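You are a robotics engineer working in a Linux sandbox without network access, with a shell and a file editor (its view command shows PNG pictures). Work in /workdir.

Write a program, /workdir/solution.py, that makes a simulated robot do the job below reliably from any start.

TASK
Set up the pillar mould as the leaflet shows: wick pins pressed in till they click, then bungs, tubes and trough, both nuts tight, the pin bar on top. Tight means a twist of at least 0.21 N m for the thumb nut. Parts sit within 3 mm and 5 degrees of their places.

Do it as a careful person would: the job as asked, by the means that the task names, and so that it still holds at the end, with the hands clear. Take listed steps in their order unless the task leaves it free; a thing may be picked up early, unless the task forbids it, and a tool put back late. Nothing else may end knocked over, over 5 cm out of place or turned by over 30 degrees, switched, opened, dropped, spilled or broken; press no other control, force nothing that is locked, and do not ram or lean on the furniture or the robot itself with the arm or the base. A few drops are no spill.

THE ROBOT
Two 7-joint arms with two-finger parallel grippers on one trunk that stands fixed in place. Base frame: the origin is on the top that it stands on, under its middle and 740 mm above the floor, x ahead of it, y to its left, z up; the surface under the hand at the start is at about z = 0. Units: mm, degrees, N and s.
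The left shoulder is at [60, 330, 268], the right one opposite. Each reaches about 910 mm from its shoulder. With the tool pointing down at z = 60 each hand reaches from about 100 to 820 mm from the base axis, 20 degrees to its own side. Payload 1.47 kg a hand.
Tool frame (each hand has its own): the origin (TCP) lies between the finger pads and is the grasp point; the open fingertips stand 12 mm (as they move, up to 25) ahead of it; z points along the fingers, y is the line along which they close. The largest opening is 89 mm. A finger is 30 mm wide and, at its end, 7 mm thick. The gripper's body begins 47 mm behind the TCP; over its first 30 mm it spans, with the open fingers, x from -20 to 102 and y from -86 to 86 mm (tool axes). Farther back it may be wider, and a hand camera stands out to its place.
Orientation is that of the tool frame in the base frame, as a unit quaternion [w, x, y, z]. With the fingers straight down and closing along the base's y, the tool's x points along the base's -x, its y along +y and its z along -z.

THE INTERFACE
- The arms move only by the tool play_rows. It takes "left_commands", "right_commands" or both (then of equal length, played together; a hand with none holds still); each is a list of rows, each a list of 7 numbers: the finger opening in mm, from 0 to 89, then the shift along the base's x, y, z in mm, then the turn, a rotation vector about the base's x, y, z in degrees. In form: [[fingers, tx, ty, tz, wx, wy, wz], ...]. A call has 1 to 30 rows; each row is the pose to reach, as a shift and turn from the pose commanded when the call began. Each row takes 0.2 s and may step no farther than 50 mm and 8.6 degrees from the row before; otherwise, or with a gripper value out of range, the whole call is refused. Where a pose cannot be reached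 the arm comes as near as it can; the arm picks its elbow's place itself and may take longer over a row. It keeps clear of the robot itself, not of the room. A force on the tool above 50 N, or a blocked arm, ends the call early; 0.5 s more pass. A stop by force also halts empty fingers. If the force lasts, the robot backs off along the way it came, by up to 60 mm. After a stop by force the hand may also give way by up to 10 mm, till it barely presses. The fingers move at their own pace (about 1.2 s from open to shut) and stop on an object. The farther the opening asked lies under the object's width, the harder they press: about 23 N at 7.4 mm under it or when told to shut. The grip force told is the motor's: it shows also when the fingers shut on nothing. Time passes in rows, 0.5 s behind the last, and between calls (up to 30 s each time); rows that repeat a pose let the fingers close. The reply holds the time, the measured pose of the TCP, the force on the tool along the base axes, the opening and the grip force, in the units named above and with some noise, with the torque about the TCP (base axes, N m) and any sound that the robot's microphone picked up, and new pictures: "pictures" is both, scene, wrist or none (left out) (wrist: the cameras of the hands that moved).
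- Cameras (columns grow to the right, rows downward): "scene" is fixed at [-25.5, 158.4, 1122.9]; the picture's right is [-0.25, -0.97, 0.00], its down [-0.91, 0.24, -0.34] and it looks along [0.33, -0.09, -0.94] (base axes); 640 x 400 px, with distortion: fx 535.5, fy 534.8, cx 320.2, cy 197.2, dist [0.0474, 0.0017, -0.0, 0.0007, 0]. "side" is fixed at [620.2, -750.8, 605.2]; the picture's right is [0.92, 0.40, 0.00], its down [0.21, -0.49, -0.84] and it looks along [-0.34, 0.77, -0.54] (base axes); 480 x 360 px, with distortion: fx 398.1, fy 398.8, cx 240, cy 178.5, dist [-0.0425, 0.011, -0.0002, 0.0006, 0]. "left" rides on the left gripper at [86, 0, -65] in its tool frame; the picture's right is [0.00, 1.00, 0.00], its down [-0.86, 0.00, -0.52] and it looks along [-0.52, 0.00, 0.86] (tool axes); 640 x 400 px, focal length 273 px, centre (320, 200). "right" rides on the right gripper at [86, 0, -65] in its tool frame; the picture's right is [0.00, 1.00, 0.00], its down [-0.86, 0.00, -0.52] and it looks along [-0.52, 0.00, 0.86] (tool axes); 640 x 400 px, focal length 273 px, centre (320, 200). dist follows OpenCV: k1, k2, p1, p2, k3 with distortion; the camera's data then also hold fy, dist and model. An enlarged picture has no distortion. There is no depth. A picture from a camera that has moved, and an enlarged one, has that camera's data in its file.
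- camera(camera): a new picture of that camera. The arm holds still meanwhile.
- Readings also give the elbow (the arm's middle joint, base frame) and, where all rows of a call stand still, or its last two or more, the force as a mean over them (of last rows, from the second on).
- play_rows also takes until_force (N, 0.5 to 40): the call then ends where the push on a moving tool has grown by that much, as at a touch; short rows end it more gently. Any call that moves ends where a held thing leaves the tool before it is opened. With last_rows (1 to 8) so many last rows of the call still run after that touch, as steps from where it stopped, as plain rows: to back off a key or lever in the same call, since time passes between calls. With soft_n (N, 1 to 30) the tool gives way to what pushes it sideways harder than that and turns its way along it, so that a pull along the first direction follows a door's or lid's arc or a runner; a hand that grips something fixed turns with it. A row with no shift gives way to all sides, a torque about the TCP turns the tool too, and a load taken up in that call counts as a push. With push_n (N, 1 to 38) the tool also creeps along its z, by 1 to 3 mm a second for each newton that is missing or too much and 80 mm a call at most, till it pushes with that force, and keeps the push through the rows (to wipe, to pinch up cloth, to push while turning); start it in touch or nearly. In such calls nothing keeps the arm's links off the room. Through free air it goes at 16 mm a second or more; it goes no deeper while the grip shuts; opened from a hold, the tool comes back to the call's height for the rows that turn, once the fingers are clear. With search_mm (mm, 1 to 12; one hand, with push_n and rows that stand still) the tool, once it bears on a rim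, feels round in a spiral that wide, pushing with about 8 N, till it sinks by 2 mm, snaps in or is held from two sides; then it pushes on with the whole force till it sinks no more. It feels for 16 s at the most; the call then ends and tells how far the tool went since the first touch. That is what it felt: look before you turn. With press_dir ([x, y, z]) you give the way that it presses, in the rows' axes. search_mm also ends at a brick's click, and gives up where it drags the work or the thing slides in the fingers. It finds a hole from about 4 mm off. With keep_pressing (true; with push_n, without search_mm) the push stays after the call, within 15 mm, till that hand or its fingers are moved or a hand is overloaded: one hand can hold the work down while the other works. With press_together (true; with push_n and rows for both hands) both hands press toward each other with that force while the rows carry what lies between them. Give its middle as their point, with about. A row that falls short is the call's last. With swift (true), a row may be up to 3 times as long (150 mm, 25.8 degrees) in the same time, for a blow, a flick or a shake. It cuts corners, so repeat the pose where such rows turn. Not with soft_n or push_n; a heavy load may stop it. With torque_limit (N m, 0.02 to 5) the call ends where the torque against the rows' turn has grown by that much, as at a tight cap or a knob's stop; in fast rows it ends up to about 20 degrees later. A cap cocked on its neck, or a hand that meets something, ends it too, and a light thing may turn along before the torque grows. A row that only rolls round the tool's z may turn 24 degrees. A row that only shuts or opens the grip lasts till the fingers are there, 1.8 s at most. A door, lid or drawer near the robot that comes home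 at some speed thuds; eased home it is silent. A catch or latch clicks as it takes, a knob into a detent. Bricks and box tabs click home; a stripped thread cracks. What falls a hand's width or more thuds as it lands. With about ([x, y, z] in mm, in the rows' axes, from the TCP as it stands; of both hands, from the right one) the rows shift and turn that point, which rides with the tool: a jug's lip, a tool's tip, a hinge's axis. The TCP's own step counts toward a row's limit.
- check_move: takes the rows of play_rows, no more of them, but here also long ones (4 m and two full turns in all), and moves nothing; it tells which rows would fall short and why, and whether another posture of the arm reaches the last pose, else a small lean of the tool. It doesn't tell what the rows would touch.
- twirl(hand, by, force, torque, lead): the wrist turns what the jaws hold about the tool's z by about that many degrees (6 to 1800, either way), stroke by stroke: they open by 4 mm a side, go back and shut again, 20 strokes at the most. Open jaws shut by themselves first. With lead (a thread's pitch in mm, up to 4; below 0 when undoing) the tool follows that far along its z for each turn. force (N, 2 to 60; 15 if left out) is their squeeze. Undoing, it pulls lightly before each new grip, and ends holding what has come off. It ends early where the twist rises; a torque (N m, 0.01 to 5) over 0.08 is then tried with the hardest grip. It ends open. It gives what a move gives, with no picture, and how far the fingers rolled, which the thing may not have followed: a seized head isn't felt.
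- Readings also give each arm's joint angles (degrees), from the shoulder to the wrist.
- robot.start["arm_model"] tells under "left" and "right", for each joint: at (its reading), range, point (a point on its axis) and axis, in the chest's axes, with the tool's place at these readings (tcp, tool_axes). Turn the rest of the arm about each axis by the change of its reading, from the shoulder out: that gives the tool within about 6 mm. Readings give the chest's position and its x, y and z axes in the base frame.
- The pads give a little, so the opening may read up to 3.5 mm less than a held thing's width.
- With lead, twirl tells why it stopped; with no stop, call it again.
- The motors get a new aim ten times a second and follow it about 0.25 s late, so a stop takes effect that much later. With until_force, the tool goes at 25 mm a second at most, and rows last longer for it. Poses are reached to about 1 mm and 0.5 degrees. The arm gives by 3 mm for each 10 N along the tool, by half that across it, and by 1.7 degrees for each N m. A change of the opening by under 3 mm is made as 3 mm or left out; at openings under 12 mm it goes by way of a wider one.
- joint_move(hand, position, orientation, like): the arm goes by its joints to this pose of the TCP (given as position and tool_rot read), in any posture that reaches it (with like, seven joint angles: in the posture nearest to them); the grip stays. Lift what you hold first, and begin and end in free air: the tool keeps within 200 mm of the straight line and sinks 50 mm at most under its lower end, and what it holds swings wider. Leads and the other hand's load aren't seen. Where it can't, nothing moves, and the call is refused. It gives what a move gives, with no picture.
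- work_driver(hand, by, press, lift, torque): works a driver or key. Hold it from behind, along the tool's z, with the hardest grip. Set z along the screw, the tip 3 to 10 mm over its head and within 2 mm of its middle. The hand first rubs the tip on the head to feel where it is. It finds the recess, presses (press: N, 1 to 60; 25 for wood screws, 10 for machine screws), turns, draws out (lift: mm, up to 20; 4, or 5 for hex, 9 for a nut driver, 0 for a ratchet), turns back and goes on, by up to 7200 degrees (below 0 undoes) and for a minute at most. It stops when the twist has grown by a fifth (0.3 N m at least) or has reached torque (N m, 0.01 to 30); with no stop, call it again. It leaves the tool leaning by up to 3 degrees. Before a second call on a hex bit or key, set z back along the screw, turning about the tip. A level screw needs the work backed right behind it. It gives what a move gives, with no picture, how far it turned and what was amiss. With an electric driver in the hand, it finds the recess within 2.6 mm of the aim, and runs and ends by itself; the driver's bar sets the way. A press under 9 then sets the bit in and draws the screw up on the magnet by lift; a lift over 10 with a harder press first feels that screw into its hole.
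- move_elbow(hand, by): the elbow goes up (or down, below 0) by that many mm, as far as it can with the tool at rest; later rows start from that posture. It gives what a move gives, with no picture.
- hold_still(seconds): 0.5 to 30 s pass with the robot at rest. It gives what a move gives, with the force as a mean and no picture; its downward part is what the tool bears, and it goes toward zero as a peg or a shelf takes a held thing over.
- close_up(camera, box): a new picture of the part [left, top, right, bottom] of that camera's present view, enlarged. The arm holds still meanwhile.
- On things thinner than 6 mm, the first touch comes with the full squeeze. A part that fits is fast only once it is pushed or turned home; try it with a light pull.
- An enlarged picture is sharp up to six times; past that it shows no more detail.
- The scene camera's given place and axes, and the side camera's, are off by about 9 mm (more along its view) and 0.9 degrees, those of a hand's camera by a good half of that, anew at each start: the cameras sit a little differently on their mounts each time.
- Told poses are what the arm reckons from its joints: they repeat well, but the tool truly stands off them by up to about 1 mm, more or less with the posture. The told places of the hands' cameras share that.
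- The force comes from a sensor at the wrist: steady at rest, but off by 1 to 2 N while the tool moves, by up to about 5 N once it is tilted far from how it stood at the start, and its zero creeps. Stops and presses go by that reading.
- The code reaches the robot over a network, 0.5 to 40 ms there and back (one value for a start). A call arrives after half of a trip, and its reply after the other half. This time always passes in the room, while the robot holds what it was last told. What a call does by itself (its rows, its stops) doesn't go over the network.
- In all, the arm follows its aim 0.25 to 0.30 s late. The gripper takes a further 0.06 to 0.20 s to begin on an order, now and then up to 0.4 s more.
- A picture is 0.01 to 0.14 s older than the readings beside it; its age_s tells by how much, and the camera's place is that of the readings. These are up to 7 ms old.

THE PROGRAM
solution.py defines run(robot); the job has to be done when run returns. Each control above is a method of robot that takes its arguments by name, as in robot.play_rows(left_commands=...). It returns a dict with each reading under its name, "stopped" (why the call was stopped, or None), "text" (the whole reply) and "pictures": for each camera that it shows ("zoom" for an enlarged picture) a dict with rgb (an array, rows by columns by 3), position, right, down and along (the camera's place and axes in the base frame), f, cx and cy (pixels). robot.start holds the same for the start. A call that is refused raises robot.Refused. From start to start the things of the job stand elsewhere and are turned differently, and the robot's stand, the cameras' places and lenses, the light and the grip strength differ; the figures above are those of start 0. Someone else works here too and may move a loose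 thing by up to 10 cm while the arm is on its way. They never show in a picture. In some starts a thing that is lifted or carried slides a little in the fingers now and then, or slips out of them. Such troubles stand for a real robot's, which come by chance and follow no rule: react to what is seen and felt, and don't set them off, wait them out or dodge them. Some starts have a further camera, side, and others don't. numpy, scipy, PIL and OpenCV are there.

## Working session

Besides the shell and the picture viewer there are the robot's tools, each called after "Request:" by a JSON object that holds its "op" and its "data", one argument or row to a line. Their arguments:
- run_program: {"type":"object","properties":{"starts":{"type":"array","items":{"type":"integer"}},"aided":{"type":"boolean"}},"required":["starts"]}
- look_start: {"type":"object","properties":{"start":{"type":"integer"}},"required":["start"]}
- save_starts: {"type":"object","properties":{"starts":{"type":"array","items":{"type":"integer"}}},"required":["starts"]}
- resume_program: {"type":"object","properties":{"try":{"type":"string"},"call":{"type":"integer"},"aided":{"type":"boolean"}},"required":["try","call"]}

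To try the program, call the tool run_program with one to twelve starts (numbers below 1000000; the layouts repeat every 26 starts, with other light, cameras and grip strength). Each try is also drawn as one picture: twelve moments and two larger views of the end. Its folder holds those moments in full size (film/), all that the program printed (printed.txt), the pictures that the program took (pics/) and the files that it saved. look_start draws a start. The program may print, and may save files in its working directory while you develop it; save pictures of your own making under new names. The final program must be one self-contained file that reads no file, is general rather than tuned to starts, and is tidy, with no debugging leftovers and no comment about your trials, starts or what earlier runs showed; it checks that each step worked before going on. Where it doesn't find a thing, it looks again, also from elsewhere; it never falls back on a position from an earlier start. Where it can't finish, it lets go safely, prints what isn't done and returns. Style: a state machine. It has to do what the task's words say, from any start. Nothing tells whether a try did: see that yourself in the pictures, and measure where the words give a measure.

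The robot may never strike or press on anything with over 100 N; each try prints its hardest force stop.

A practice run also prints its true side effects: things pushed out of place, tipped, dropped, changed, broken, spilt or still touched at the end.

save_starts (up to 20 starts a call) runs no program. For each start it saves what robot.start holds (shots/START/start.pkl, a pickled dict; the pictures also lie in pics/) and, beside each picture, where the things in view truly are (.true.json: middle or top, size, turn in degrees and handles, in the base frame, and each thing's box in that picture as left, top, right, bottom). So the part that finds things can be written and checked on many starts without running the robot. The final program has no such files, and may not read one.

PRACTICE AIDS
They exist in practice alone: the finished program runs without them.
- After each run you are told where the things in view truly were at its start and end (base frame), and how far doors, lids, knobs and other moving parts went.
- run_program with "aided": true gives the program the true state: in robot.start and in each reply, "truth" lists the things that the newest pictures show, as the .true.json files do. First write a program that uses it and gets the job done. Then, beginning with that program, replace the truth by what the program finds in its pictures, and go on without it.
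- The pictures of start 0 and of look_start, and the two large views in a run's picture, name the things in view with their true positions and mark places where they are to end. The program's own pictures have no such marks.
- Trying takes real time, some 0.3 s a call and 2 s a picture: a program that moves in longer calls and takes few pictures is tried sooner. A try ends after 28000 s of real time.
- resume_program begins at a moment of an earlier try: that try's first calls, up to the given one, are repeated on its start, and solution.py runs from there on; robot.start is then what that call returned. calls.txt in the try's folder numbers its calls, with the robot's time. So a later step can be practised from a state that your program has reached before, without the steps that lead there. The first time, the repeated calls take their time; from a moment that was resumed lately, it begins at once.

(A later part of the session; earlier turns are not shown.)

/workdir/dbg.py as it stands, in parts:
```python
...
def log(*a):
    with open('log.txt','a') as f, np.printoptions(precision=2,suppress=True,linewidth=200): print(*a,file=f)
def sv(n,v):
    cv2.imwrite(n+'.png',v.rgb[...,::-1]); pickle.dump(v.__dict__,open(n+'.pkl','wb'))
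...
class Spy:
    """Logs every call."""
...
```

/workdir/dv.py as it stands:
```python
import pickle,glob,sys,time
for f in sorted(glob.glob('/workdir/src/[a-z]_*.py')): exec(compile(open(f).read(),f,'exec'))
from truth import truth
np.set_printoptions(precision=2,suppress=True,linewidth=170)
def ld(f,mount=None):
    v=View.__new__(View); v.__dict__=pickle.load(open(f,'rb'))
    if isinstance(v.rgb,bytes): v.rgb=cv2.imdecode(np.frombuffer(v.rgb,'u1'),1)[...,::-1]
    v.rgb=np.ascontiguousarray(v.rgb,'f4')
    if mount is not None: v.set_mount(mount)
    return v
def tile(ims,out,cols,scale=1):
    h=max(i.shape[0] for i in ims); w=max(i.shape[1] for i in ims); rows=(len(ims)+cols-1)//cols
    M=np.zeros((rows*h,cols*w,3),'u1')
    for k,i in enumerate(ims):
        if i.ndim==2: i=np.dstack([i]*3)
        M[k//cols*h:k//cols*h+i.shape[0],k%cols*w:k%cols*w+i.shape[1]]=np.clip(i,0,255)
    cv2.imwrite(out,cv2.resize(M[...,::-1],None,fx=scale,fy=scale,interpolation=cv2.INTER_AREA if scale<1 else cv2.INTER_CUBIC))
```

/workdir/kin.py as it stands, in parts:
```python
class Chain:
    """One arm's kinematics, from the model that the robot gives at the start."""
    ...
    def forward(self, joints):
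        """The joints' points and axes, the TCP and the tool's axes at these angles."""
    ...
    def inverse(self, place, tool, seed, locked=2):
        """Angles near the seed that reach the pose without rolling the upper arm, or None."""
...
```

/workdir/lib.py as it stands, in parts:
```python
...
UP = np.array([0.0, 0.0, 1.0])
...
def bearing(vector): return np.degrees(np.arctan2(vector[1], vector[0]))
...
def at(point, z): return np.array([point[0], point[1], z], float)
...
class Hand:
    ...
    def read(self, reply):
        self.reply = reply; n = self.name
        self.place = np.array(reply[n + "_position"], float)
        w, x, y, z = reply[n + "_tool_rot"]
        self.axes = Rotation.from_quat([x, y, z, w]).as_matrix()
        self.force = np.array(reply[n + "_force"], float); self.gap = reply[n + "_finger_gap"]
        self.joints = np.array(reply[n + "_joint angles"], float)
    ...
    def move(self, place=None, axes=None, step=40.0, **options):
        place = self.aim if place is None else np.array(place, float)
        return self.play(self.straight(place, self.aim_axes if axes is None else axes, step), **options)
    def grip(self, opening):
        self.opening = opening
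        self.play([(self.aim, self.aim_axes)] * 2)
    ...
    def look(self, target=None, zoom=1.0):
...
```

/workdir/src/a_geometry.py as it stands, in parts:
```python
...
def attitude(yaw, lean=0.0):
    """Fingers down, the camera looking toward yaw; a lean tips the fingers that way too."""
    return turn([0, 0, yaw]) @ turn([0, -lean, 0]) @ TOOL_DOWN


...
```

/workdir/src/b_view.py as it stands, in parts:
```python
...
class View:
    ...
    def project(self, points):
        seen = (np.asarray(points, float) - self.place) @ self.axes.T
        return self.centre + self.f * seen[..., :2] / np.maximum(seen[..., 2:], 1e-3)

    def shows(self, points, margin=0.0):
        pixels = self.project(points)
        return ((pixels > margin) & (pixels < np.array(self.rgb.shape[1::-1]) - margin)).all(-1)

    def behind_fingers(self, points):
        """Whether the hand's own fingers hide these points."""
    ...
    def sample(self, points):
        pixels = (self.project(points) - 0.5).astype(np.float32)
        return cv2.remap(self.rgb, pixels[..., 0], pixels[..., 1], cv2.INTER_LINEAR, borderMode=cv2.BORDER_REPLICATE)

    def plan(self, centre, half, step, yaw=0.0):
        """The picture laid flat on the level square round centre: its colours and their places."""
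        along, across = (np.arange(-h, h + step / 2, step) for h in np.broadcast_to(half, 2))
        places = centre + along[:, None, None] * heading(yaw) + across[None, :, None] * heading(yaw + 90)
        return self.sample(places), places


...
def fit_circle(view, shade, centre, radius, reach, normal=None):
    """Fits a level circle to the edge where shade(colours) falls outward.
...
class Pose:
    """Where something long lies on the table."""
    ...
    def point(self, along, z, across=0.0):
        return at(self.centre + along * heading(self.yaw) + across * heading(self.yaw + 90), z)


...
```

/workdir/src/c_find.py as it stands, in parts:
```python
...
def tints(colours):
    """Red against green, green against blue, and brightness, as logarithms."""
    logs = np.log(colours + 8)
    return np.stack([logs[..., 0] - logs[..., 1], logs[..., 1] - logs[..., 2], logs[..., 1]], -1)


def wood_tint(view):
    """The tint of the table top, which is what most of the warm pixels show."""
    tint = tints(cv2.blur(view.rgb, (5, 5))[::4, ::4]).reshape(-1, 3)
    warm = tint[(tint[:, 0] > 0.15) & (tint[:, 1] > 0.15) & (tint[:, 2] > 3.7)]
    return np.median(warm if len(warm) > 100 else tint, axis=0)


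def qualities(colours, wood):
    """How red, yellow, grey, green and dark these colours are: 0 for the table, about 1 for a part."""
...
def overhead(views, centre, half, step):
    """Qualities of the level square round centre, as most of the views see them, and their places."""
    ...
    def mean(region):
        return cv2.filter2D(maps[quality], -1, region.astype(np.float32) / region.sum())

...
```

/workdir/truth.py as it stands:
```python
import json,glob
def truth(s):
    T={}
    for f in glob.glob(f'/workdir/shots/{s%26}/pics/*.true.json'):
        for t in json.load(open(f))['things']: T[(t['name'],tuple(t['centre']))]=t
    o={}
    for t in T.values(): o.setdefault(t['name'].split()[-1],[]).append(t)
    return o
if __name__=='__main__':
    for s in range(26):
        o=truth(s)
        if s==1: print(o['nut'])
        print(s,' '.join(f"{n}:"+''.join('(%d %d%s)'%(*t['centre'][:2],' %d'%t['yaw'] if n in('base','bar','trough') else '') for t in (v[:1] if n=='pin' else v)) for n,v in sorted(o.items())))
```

View /workdir/q13.png

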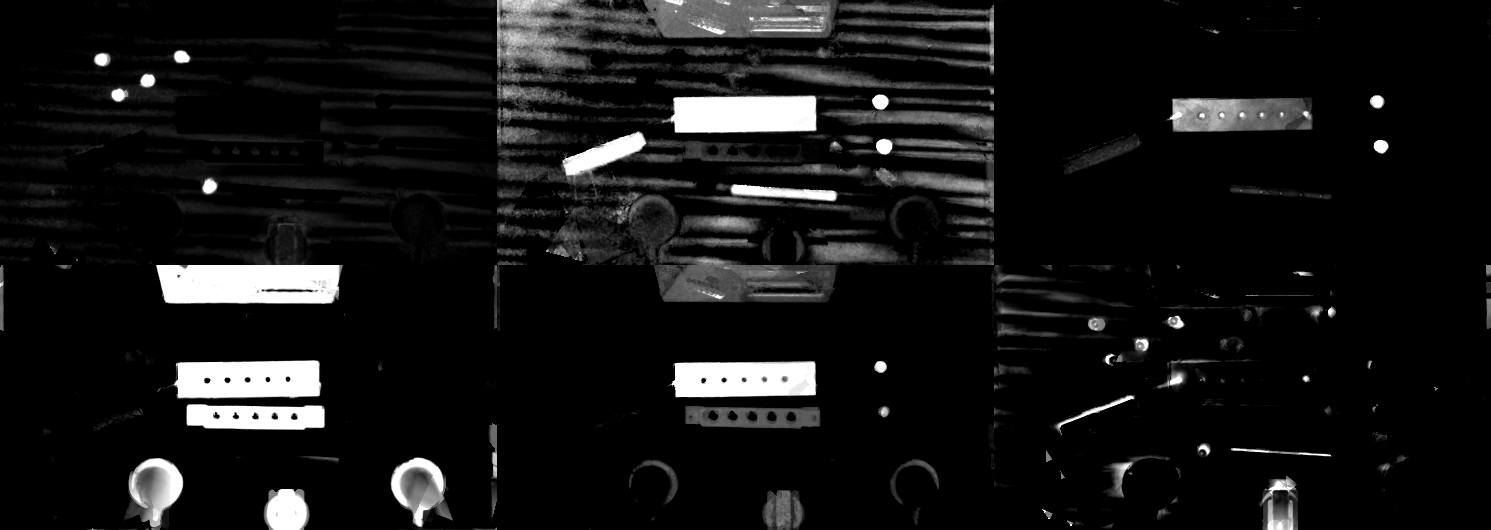

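```bash
cd /workdir && cat > t4.py <<'E'
from dv import *
M=pickle.load(open('mounts.pkl','rb'))
ims=[]
for s,c in ((4,(395,-388)),(1,(437,-267)),(3,(367,-136))):
  for f in sorted(glob.glob(f'runs/019_start{s}/s_right*.pkl'))+sorted(glob.glob(f'runs/019_start{s}/s_left_[BE].pkl')):
    v=ld(f,M[s,f.split('_')[-2]]); v.gap=89; v.wood=wood_tint(v)
    p,P=v.plan(at(c,24),50,0.5); q=qualities(p,v.wood); hid=v.behind_fingers(P)|~v.shows(P); p[hid]=p[hid]*0.5+[0,0,90]; ims.append(p)
    print(s,f[-11:-4],tints(p[115:125,95:105]).mean((0,1)),end='; ')
tile(ims,'m.png',7)
E
python t4.py
```

```text
4 right_A [-0.01  0.11  5.28]; 4 right_B [0.24 1.01 4.66]; 4 right_C [0.02 0.34 5.27]; 4 right_D [0.34 0.71 4.62]; 4 right_E [ 0.3  -1.16  3.5 ]; 4 _left_B [ 0.29 -0.62  4.35]; 4 _left_E [-0.18 -0.95  3.95]; 1 right_A [0.09 0.67 5.45]; 1 right_B [0.28 0.97 5.06]; 1 right_C [0.34 1.3  4.59]; 1 right_D [ 0.06 -1.98  2.65]; 1 right_E [0.42 1.16 4.34]; 1 _left_B [ 0.3  -0.73  4.21]; 1 _left_E [ 0.22 -0.49  4.51]; 3 right_A [-0.01 -0.    5.56]; 3 right_B [0.04 0.55 5.43]; 3 right_C [0.35 0.43 4.66]; 3 right_D [ 0.04 -2.04  2.58]; 3 right_E [0.33 1.25 4.4 ]; 3 _left_B [0.03 0.29 5.52]; 3 _left_E [0.37 1.23 4.48]; 
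```

View /workdir/m.png

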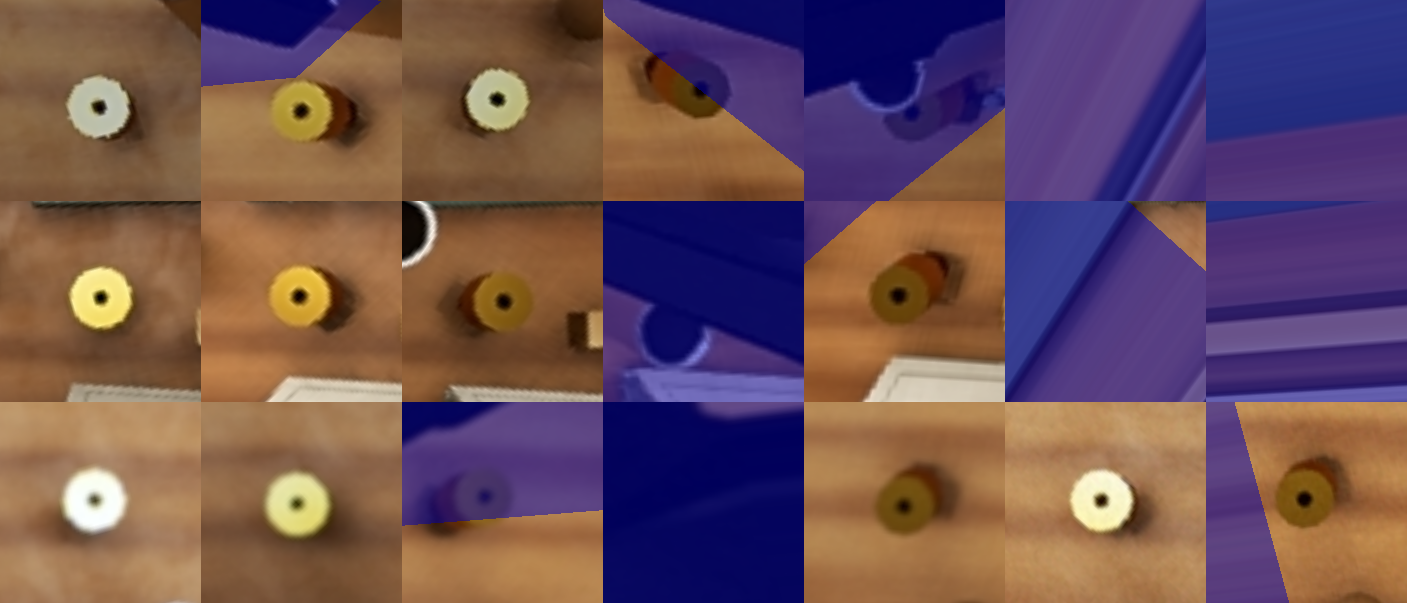

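```bash
cd /workdir && cat > t4.py <<'E'
from dv import *
M=pickle.load(open('mounts.pkl','rb'))
ims=[]
for f in ('runs/018_start0/bar0.pkl','runs/019_start1/s_right_A.pkl'):
    v=ld(f,None if '018' in f else M[1,'right'])
    Z,Y=np.meshgrid(np.arange(40,-50,-0.25),np.arange(-90,90,0.25),indexing='ij'); P=v.tcp+np.stack([0*Y+15,Y,Z],-1)@v.tool.T
    im=255*(v.sample(P)/255)**0.45; im[::40]=[0,255,0]; im[:,::40]=[0,255,0]; ims.append(im)
v=ld('runs/019_start1/s_left_C.pkl',M[1,'left']); ims.append(v.rgb[:360])
v=ld('runs/017_start0/tw3.pkl'); ims.append(v.rgb[:360])
tile(ims,'m.png',2)
E
python t4.py
```

```text
(no output)
```

View /workdir/m.png

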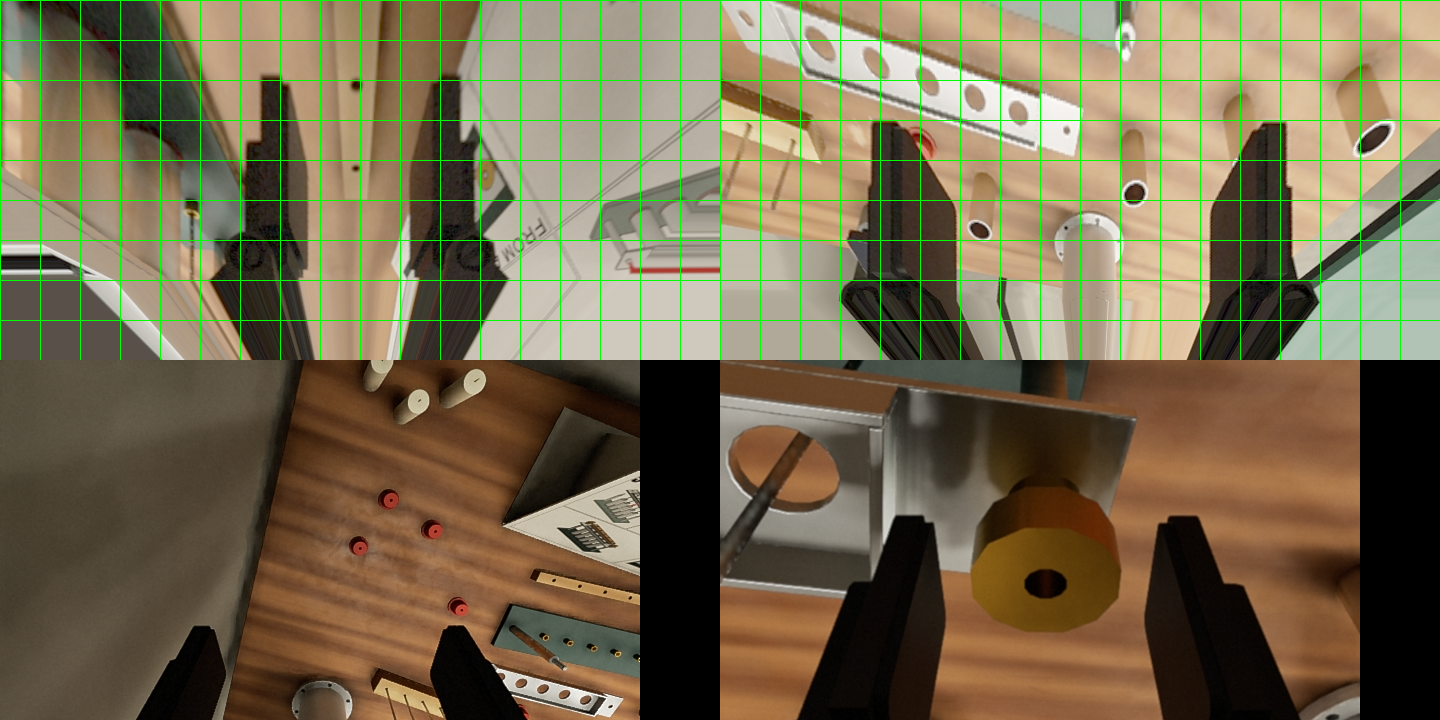

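```bash
cd /workdir && cat > t4.py <<'E'
from dv import *
M=pickle.load(open('mounts.pkl','rb'))
def ray(v,uv): return np.r_[(np.array(uv)-v.centre)/v.f,1]@v.axes
def gr(v,uv,z): d=ray(v,uv); return v.place+d*(z-v.place[2])/d[2]
v=ld('runs/019_start1/s_left_C.pkl',M[1,'left'])
a,b=gr(v,(503,165),0),gr(v,(566,48),0); print(a,b); n=np.cross(b-a,UP); d=ray(v,(640,102)); print(v.place+d*((a-v.place)@n)/(d@n))
print('candles',gr(v,(402,57),0),gr(v,(448,40),0),gr(v,(370,25),0))
for foot,top in(((402,57),(418,41)),((448,40),(474,21))):
    f=gr(v,foot,0); d=ray(v,top); t=((f-v.place)[:2]@d[:2])/(d[:2]@d[:2]); print(v.place+t*d)
v=ld('runs/017_start0/tw3.pkl')
B=Pose(np.array([339.7,82.6,0]),86.01)
for z in (109,110,111,112): print(z,v.project(B.point(-175,z,-26)),v.project(B.point(-175,z,26)),v.project(B.point(-100,z)))
ims=[]
for s in (1,2,3,4,9,13):
  T=truth(s); b=T['base'][0]['centre']; V=[]
  for f in sorted(glob.glob(f'runs/019_start{s}/s_*.pkl')):
    v=ld(f,M[s,f.split('_')[-2]]); v.gap=89; v.wood=wood_tint(v); V.append(v)
  m,P=overhead(V,at([330,b[1]],0),(390,700),3); ims.append(m['grey'][::-1,::-1]*255)
tile(ims,'m.png',3)
E
python t4.py
```

```text
[505.67 132.27   0.  ] [696.14 121.05   0.  ]
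[604.68 126.44 153.06]
candles [616.43 359.02   0.  ] [657.3  299.81  -0.  ] [644.18 420.53   0.  ]
[618.83 362.17  77.47]
[659.45 302.12  75.13]
109 [411.01  49.11] [362.48 219.43] [ 58.98 103.38]
110 [411.7  51.5] [362.75 222.38] [ 57.19 105.99]
111 [412.4   53.93] [363.01 225.37] [ 55.37 108.64]
112 [413.11  56.4 ] [363.29 228.39] [ 53.52 111.33]
```

View /workdir/m.png

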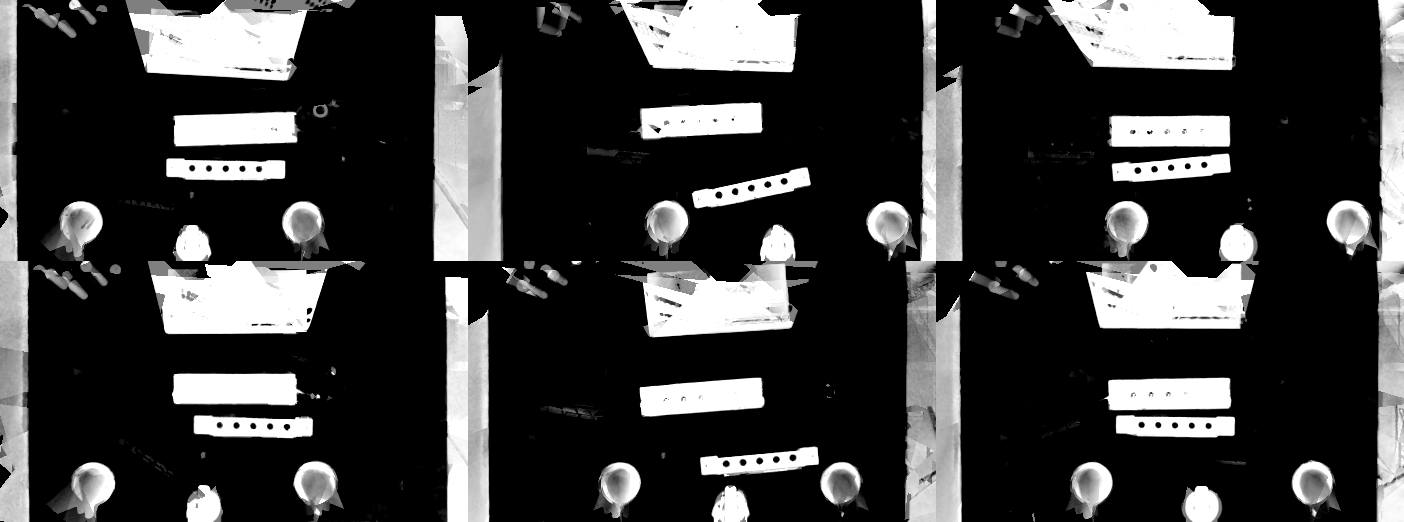

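```bash
cd /workdir && grep -h "\[2[234][0-9]\.[0-9], [234][0-9][0-9]\.[0-9], 10[789]" runs/0{09,11,12}*/spy.txt | sed 's/F\[.*J/J/' | cut -c1-110 | awk 'NR%2' | head -8; cat > t4.py <<'E'
from dv import *
M=pickle.load(open('mounts.pkl','rb'))
def tri(pairs):
    A=np.zeros((3,3)); b=np.zeros(3)
    for v,p in pairs:
        d=p-v.place; d/=np.linalg.norm(d); Q=np.eye(3)-np.outer(d,d); A+=Q; b+=Q@v.place
    return np.linalg.solve(A,b)
for s in (3,4,13):
  t=truth(s)['trough'][0]; P=Pose(np.array(t['centre']),t['yaw'])
  for al,r in ((-50,12),(0,12),(50,12),(160,5),(-160,5)):
    obs=[];R=[]
    for f in sorted(glob.glob(f'runs/019_start{s}/c_*.pkl')):
        v=ld(f,M[s,f.split('_')[-2]]); c=P.point(al,4)
        if not v.shows(c,40): continue
        c,rr,q=fit_circle(v,lambda c:np.log(c[...,2]+8)-np.log(c[...,0]+8)*1.0 if 0 else np.log(c[...,0]+8)-np.log(c[...,2]+8),c,r,4)
        if q>0.7: obs.append((v,c)); R.append(rr)
    if len(obs)>2: print(s,al,len(obs),tri(obs)-P.point(al,0),np.median(R))
E
python t4.py
```

```text
3 play_r l {'until_force': 3} t10.3 [230.2, 405.1, 108.1] J[16, -75, -49, 176, -48, 78, -74]
13 play_r l {'until_force': 3} t30.7 [231.7, 365.6, 107.6] J[20, -74, -41, 179, -40, 75, -68]
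23 play_r l {'until_force': 3} t51.5 [234.2, 326.2, 107.6] J[24, -70, -32, 180, -32, 70, -62]
33 play_r l {'until_force': 3} t72.9 [236.1, 285.3, 107.9] J[31, -64, -23, 180, -23, 64, -56]
43 play_r l {'until_force': 3} t93.6 [238.1, 245.0, 107.9] J[36, -55, -14, 178, -14, 57, -52]
3 -50 5 [ 0.03 -0.56  3.42] 11.250858071291637
3 0 7 [-0.18 -0.55  3.44] 11.17330451790588
3 50 8 [ 0.06 -0.5   3.94] 11.319844139670744
3 160 6 [-0.07 -0.28  4.22] 4.088406685223194
4 -50 8 [2.1  0.32 4.3 ] 11.372532740420027
4 0 3 [1.13 0.18 3.53] 11.344915987994673
4 -160 7 [ 1.57 -0.08  3.61] 4.021177115922983
13 -50 7 [0.02 0.81 3.19] 11.190849798465027
13 0 8 [0.25 0.84 3.24] 11.162959505066237
13 50 8 [0.63 0.74 3.49] 11.163816346720507
13 160 4 [1.19 1.36 4.48] 3.8928610420551233grep: runs/009*/spy.txt: No such file or directory
```

```bash
cd /workdir && grep -ho "'[^']*heard[^']*'" runs/*/spy.txt runs/*/log.txt | sort | uniq -c | sort -rn | head -12; grep -h "heard" runs/*/spy.txt | awk '{print $2}' | sort | uniq -c; cat > t4.py <<'E'
from dv import *
exec(open('kin.py').read())
d=pickle.load(open('shots/1/start.pkl','rb')); print([k for k in d if 'pictures' not in k])
c=Chain(d,'left')
def ik(r,z,l=0): return c.inverse(np.array([60+r,330,z]),attitude(180,l),[0,-10,0,140,0,50,0])
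for r0,r1,z in((280,600,280),(280,640,280),(350,550,280),(280,600,380)):
    a,b=ik(r0,z),ik(r1,z); print(r0,r1,[round(c.forward(a+(b-a)*t)[2][2]-z) for t in(.25,.5,.75)])
for z in (34,108,160,250,280,300): print(z,[[r for r in range(100,800,5) if ik(r,z,l) is not None][i] for l in(0,15,30,-15,-30) for i in(0,-1)])
E
python t4.py
```

```text
     20 'heard: snap'
     17 'heard: pop'
      4 'heard: thud'
      1 'heard: snap, thud'
     32 play_r
['stopped', 'text', 'clock', 'left_position', 'left_tool_rot', 'left_force', 'left_wrist_torque', 'left_finger_gap', 'left_gripper_force', 'left_joint angles', 'left_elbow', 'right_position', 'right_tool_rot', 'right_force', 'right_wrist_torque', 'right_finger_gap', 'right_gripper_force', 'right_joint angles', 'right_elbow', 'chest position', 'chest axes', 'arm_model']
280 600 [35, 47, 35]
280 640 [48, 63, 46]
350 550 [13, 17, 13]
280 600 [40, 53, 39]
34 [220, 725, 155, 655, 100, 590, 285, 785, 325, 795]
108 [195, 715, 120, 650, 100, 585, 270, 780, 335, 795]
160 [120, 710, 100, 640, 100, 575, 230, 775, 320, 795]
250 [100, 680, 100, 610, 100, 545, 100, 750, 170, 795]
280 [100, 670, 100, 595, 100, 535, 100, 740, 140, 795]
300 [100, 660, 100, 590, 100, 525, 100, 735, 115, 795]
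```

```bash
cd /workdir && cat > exp.py <<'E'
def run(robot):
    robot=Spy(robot)
    L=Hand(robot,'left'); R=Hand(robot,'right'); L.side=1; R.side=-1
    L.mount=np.array([6.1,-5.03,-10,-0.26,-0.03,0.33]); R.mount=np.array([-4.04,-1.73,7.67,0.29,0.28,0.2])
    for h in (L,R): h.chain=Chain(robot.start,h.name)
    def jm(h,p,axes):
        p=np.array(p,float); az=bearing(p[:2]-h.shoulder); q=h.chain.inverse(p,axes,[-h.side*az,-10,0,140,0,50,0]); log(q)
        x,y,z,w=Rotation.from_matrix(axes).as_quat()
        h.read(robot.joint_move(hand=h.name,position=p.tolist(),orientation=[w,x,y,z],like=q.tolist())); h.aim,h.aim_axes=p,axes
    jm(R,[330,-330,330],attitude(90)); jm(L,[330,230,330],attitude(270,55))
    for g in (89,62,28):
        R.grip(g); sv(f'front{g}',L.look(R.place+[0,0,70],3.5)); log(R.place,R.gap)
    sv('wide',L.look())
    R.move(axes=attitude(180)); sv('side',L.look(R.place+[0,0,70],3.5))
E
cat lib.py kin.py dbg.py exp.py > solution.py
```

```text
(no output)
```

Request:
{"op": "run_program", "data": {
  "starts": [0]
}}

```text
start 0: the program ran to its end; ended at 18 s after 11 calls; force stops 0; side effects: none; picture: runs/021_start0/film.png
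truly, at the start (base frame, mm): mould base middle [340.0, 82.0, 63.0], turned -94.0 degrees; bung middle [264.0, 533.0, 10.0], turned 72.0 degrees; mould tube middle [315.0, -405.0, 45.0], turned -96.0 degrees; bung middle [337.0, 425.0, 10.0], turned 102.0 degrees; mould tube middle [531.0, -176.0, 45.0], turned -14.0 degrees; bung middle [438.0, 458.0, 10.0], turned -154.0 degrees; mould tube middle [197.0, -265.0, 45.0], turned -142.0 degrees; bung middle [170.0, 273.0, 10.0], turned -113.0 degrees; mould tube middle [410.0, -234.0, 45.0], turned -179.0 degrees; bung middle [340.0, 361.0, 10.0], turned 47.0 degrees; mould tube middle [439.0, -97.0, 45.0], turned -166.0 degrees; pouring trough middle [195.0, 10.0, 8.0], turned -100.0 degrees; pin bar middle [466.0, 124.0, 8.0], turned 91.0 degrees; wick pin middle [227.0, 405.0, 74.0], turned 93.0 degrees; wick pin middle [230.0, 364.0, 74.0], turned 93.0 degrees; wick pin middle [235.0, 323.0, 74.0], turned 93.0 degrees
truly, at the end (base frame, mm): mould base middle [340.0, 82.0, 63.0], turned -94.0 degrees; bung middle [264.0, 533.0, 10.0], turned 72.0 degrees; mould tube middle [315.0, -405.0, 45.0], turned -96.0 degrees; bung middle [337.0, 425.0, 10.0], turned 102.0 degrees; mould tube middle [531.0, -176.0, 45.0], turned -14.0 degrees; bung middle [438.0, 458.0, 10.0], turned -154.0 degrees; mould tube middle [197.0, -265.0, 45.0], turned -142.0 degrees; bung middle [170.0, 273.0, 10.0], turned -113.0 degrees; mould tube middle [410.0, -234.0, 45.0], turned -179.0 degrees; bung middle [340.0, 361.0, 10.0], turned 47.0 degrees; mould tube middle [439.0, -97.0, 45.0], turned -166.0 degrees; pouring trough middle [195.0, 10.0, 8.0], turned -100.0 degrees; pin bar middle [466.0, 124.0, 8.0], turned 91.0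 degrees; wick pin middle [227.0, 405.0, 74.0], turned 93.0 degrees; wick pin middle [230.0, 364.0, 74.0], turned 93.0 degrees; wick pin middle [235.0, 323.0, 74.0], turned 93.0 degrees
```

```bash
cd /workdir && cat runs/021_start0/log.txt; cat > t4.py <<'E'
from dv import *
ims=[]
for n in ('front89','front62','front28','side'):
    v=ld(f'runs/021_start0/{n}.pkl')
    Z,X=np.meshgrid(np.arange(200,-30.1,-0.5),np.arange(-120,120.1,0.5),indexing='ij'); P=np.array([330,-330,330])+np.stack([X,0*X,Z],-1)
    im=255*(v.sample(P)/255)**0.5; im[::40,::2]=[0,255,0]; im[::2,::40]=[0,255,0]; im[400,::1]=[255,0,0]; im[:,240]=[255,0,0]; ims.append(im)
ims.append(ld('runs/021_start0/wide.pkl').rgb[:,80:561])
tile(ims,'m.png',3)
E
python t4.py
```

```text
[ -0.04 -41.13   0.01 135.14   0.02  86.    89.99]
[-21.9  -36.21  -0.02 144.69  49.84  96.23  62.25]
[ 329.9 -330.   329.8] 88.8
[ 329.9 -330.   329.8] 61.9
[ 329.9 -330.   329.8] 28.1
```

View /workdir/m.png

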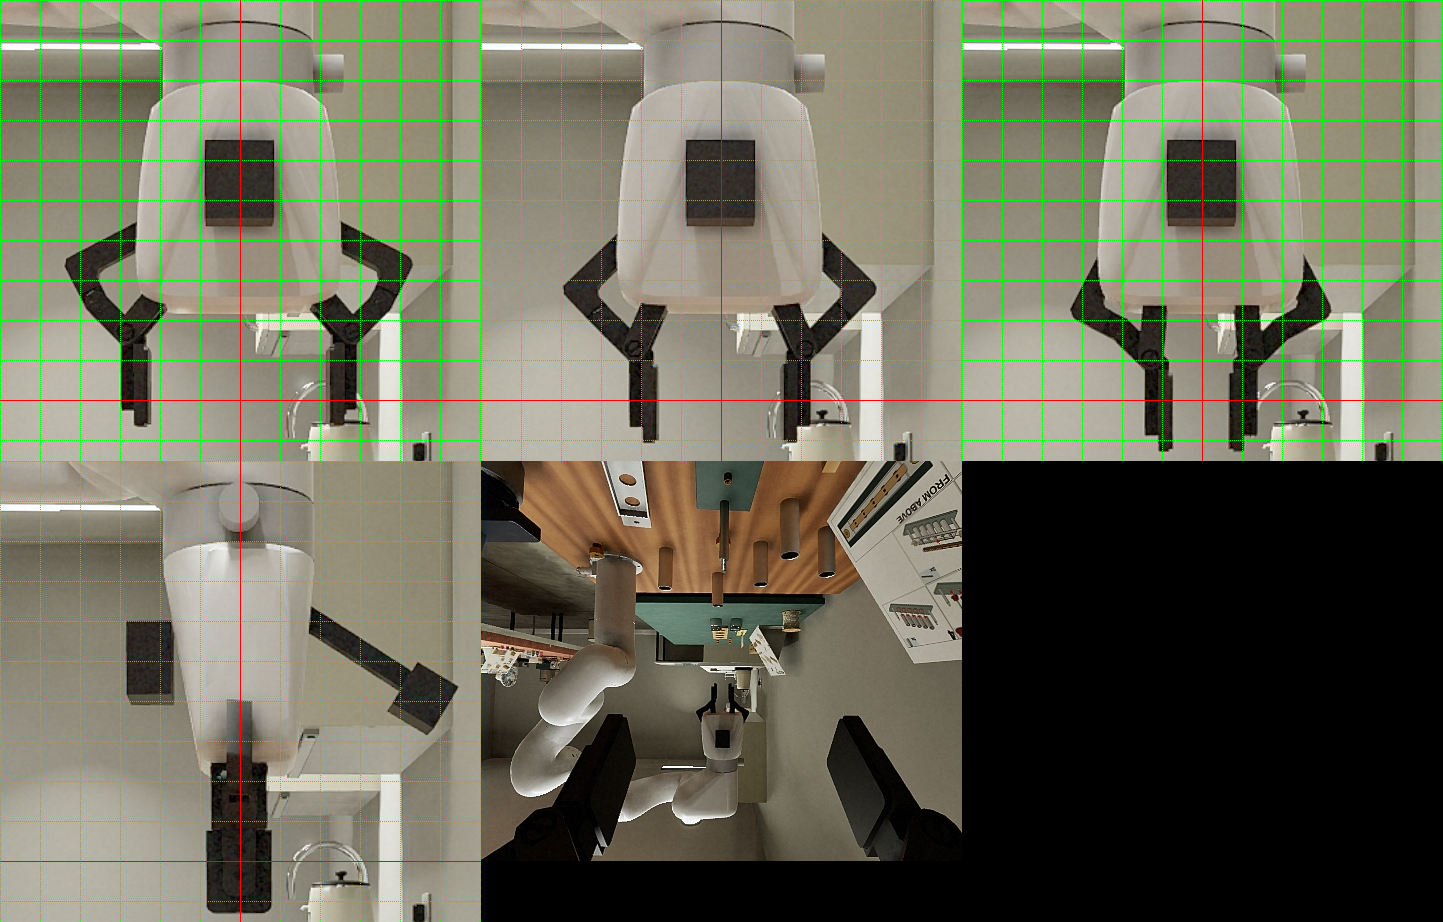

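```bash
cd /workdir && ls && wc -l src/* kin.py lib.py dbg.py dv.py truth.py && cat src/a_geometry.py src/b_view.py
```

```text
base.py
dbg.py
dev.py
dv.py
exp.py
kin.py
lib.py
m.png
mont.py
mounts.pkl
pics
q1.png
q13.png
runs
shots
show.sh
solution.py
src
start0
t1.py
t2.py
t3.py
t4.py
truth.py
vis0.py
   64 src/a_geometry.py
  148 src/b_view.py
   91 src/c_find.py
   39 kin.py
  107 lib.py
   26 dbg.py
   17 dv.py
   13 truth.py
  505 total
"""Sets up the pillar mould: pins, bungs, tubes, trough, nuts and pin bar, in that order.

Both hand cameras are calibrated on the mould's sockets, the table is surveyed, and a state
machine then fetches each part, fits it and checks it. Lengths are in mm, angles in degrees.
"""
import re
from dataclasses import dataclass, field

import cv2
import numpy as np
from scipy.ndimage import maximum_filter
from scipy.optimize import least_squares
from scipy.spatial.transform import Rotation

UP = np.array([0.0, 0.0, 1.0])
TOOL_DOWN = np.diag([-1.0, 1.0, -1.0])
CAMERA_AT = np.array([86.0, 0.0, -65.0])
CAMERA_AXES = np.array([[0.0, 1.0, 0.0], [-0.8561, 0.0, -0.5168], [-0.5168, 0.0, 0.8561]])
SOCKETS = np.array([-100.0, -50.0, 0.0, 50.0, 100.0])
STUDS = np.array([-160.0, 160.0])
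SOCKET_TOP, PIN_TOP, STUD_TOP = 22.0, 147.5, 126.0


# ---------------------------------------------------------------- geometry

def turn(vector):
    return Rotation.from_rotvec(vector, degrees=True).as_matrix()


def turn_of(matrix):
    return Rotation.from_matrix(matrix).as_rotvec(degrees=True)


def heading(degrees):
    angle = np.radians(degrees)
    return np.stack([np.cos(angle), np.sin(angle), np.zeros_like(angle)], -1)


def bearing(vector):
    return float(np.degrees(np.arctan2(vector[1], vector[0])))


def wrap(degrees, period=360.0):
    return (degrees + period / 2) % period - period / 2


def at(point, z):
    return np.array([point[0], point[1], z], float)


def apart(a, b):
    return float(np.hypot(a[0] - b[0], a[1] - b[1]))


def attitude(yaw, lean=0.0):
    """Fingers down, the camera looking toward yaw; a lean tips the fingers that way too."""
    return turn([0, 0, yaw]) @ turn([0, -lean, 0]) @ TOOL_DOWN


def finger_reach(gap):
    """How far the fingertips stand ahead of the TCP."""
    return float(np.interp(gap, [0, 12, 26, 40, 60, 75, 89], [24.4, 25.3, 25.1, 24.0, 20.9, 17.0, 12.0]))


# ---------------------------------------------------------------- pictures

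class View:
    """A hand camera's picture, placed in the base frame by way of the camera's mount."""

    def __init__(self, picture, tcp, gap, mount):
        self.rgb, self.gap = picture["rgb"].astype(np.float32), gap
        self.f, self.centre = picture["f"], np.array([picture["cx"], picture["cy"]])
        told = np.array([picture["right"], picture["down"], picture["along"]]).T @ CAMERA_AXES
        self.tool, self.tcp = Rotation.from_matrix(told).as_matrix(), np.array(tcp, float)
        self.set_mount(mount)

    def set_mount(self, mount):
        self.place = self.tcp + self.tool @ (CAMERA_AT + mount[:3])
        self.axes = turn(mount[3:]) @ CAMERA_AXES @ self.tool.T

    def project(self, points):
        seen = (np.asarray(points, float) - self.place) @ self.axes.T
        return self.centre + self.f * seen[..., :2] / np.maximum(seen[..., 2:], 1e-3)

    def shows(self, points, margin=0.0):
        pixels = self.project(points)
        return ((pixels > margin) & (pixels < np.array(self.rgb.shape[1::-1]) - margin)).all(-1)

    def behind_fingers(self, points):
        """Whether the hand's own fingers hide these points."""
        eye = (self.place - self.tcp) @ self.tool
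        sight = (points - self.place) @ self.tool
        hidden = np.zeros(sight.shape[:-1], bool)
        for face in (-16.0, 0.0, 16.0):
            share = (face - eye[0]) / np.minimum(sight[..., 0], -1e-6)
            side = np.abs(eye[1] + share * sight[..., 1]) - self.gap / 2
            back = finger_reach(self.gap) + 2 - eye[2] - share * sight[..., 2]
            hidden |= (share < 1) & (back > 0) & (side > -2) & (side < 10 + 0.6 * back)
        return hidden

    def grain(self, point):
        """The size of a pixel at this point."""
        return float((point - self.place) @ self.axes[2] / self.f)

    def at_height(self, point, z):
        """Where the line of sight to this point passes the height z."""
        return self.place + (point - self.place) * (z - self.place[2]) / (point[2] - self.place[2])

    def sample(self, points):
        pixels = (self.project(points) - 0.5).astype(np.float32)
        return cv2.remap(self.rgb, pixels[..., 0], pixels[..., 1], cv2.INTER_LINEAR, borderMode=cv2.BORDER_REPLICATE)

    def plan(self, centre, half, step, yaw=0.0):
        """The picture laid flat on the level square round centre: its colours and their places."""
        along, across = (np.arange(-h, h + step / 2, step) for h in np.broadcast_to(half, 2))
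        places = centre + along[:, None, None] * heading(yaw) + across[None, :, None] * heading(yaw + 90)
        return self.sample(places), places


def ring_map(plan, radius):
    """From -1 to 1: how steadily the plan darkens outward on a circle of this radius (in cells)."""
    smooth = cv2.GaussianBlur(plan, (0, 0), 0.8)
    down, right = cv2.Sobel(smooth, cv2.CV_32F, 0, 1), cv2.Sobel(smooth, cv2.CV_32F, 1, 0)
    size = np.hypot(down, right)
    size += np.percentile(size, 80) + 1e-6
    rows, columns = np.mgrid[-int(radius + 3):int(radius + 4), -int(radius + 3):int(radius + 4)]
    rows, columns = rows - rows.mean(), columns - columns.mean()
    distance = np.hypot(rows, columns) + 1e-9
    weight = np.exp(-0.5 * ((distance - radius) / 0.8) ** 2)
    weight /= weight.sum() * distance
    return -(cv2.filter2D(down / size, -1, weight * rows) + cv2.filter2D(right / size, -1, weight * columns))


def best_place(score, places):
    cell = np.unravel_index(score.argmax(), score.shape)
    return places[cell].copy(), float(score[cell])


def fit_circle(view, shade, centre, radius, reach, normal=None):
    """Fits a level circle to the edge where shade(colours) falls outward.

    Gives its centre, its radius and the share of its rim that was found.
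    """
    centre, spokes = np.array(centre, float), heading(np.arange(0, 360, 4.0))
    pixel = max(view.grain(centre), 0.1)
    slope, index = np.c_[spokes[:, :2], np.ones(len(spokes))], np.arange(len(spokes))
    for width in (max(reach, 2.5 * pixel), max(reach / 2, 2.5 * pixel), 2.5 * pixel):
        steps = np.arange(-width - 2 * pixel, width + 2 * pixel, pixel / 2)
        profile = shade(view.sample(centre + spokes[:, None] * (radius + steps)[None, :, None]))
        fall = cv2.GaussianBlur(-np.gradient(profile, axis=1), (9, 1), 1.5)
        peak = fall[:, 3:-3].argmax(1) + 3
        before, top, after = (fall[index, peak + k] for k in (-1, 0, 1))
        edge = steps[peak] + np.clip((before - after) / np.minimum(2 * (before - 2 * top + after), -1e-9), -1, 1) * pixel / 2
        weight = np.ones(len(edge))
        for _ in range(10):
            change = np.linalg.lstsq(slope * weight[:, None], edge * weight, rcond=None)[0]
            miss = edge - slope @ change
            weight = (1 + (miss / max(0.3 * pixel, np.median(np.abs(miss)))) ** 2) ** -0.75
        centre[:2] += change[:2]
        radius += change[2]
    return centre, radius, float(np.mean((np.abs(miss) < max(0.8 * pixel, 0.02 * radius)) & (top > 0)))


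def red(colours):
    return colours[..., 0].copy()


def find_sockets(view, base, slack):
    """The sockets that this picture shows, as pairs of their place along the base and their pixel."""
    found, maps = [], []
    shown = [along for along in SOCKETS if view.shows(base.point(along, SOCKET_TOP), 40)]
    for along in shown:
        colours, places = view.plan(base.point(along, SOCKET_TOP), slack + 8, 0.4)
        maps.append((ring_map(red(colours), 5.3 / 0.4), places))
    if not maps:
        return found
    together = sum(maximum_filter(score, 11) for score, _ in maps)
    near = cv2.dilate((together >= together.max() - 1e-6).astype(np.uint8), np.ones((15, 15), np.uint8))
    for along, (score, places) in zip(shown, maps):
        centre, strength = best_place(score * near, places)
        if strength > 0.35 and view.shows(centre, 25):
            centre, radius, share = fit_circle(view, red, centre, 5.3, 1.0)
            if share > 0.7 and 4.8 < radius < 6.0:
                found.append((along, view.project(centre)))
    return found


@dataclass
class Pose:
    """Where something long lies on the table."""
    centre: np.ndarray
    yaw: float = 0.0

    def point(self, along, z, across=0.0):
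        return at(self.centre + along * heading(self.yaw) + across * heading(self.yaw + 90), z)


def adjust(sightings, base, mount):
    """The camera's mount and the base's pose that fit the sightings of sockets best, and the misfit."""
    def misses(x):
        pose, out = Pose(at(x[6:8], 0), x[8]), []
        for view, found in sightings:
            view.set_mount(x[:6])
            for along, pixel in found:
                point = pose.point(along, SOCKET_TOP)
                out.append((view.project(point) - pixel) * view.grain(point))
        return np.r_[np.ravel(out), x[:3] / 100, x[3:6] / 5]

    fit = least_squares(misses, np.r_[mount, base.centre[:2], base.yaw], loss="soft_l1", f_scale=0.3)
    return fit.x[:6], Pose(at(fit.x[6:8], 0), fit.x[8]), float(np.percentile(np.abs(misses(fit.x)[:-6]), 80))
```

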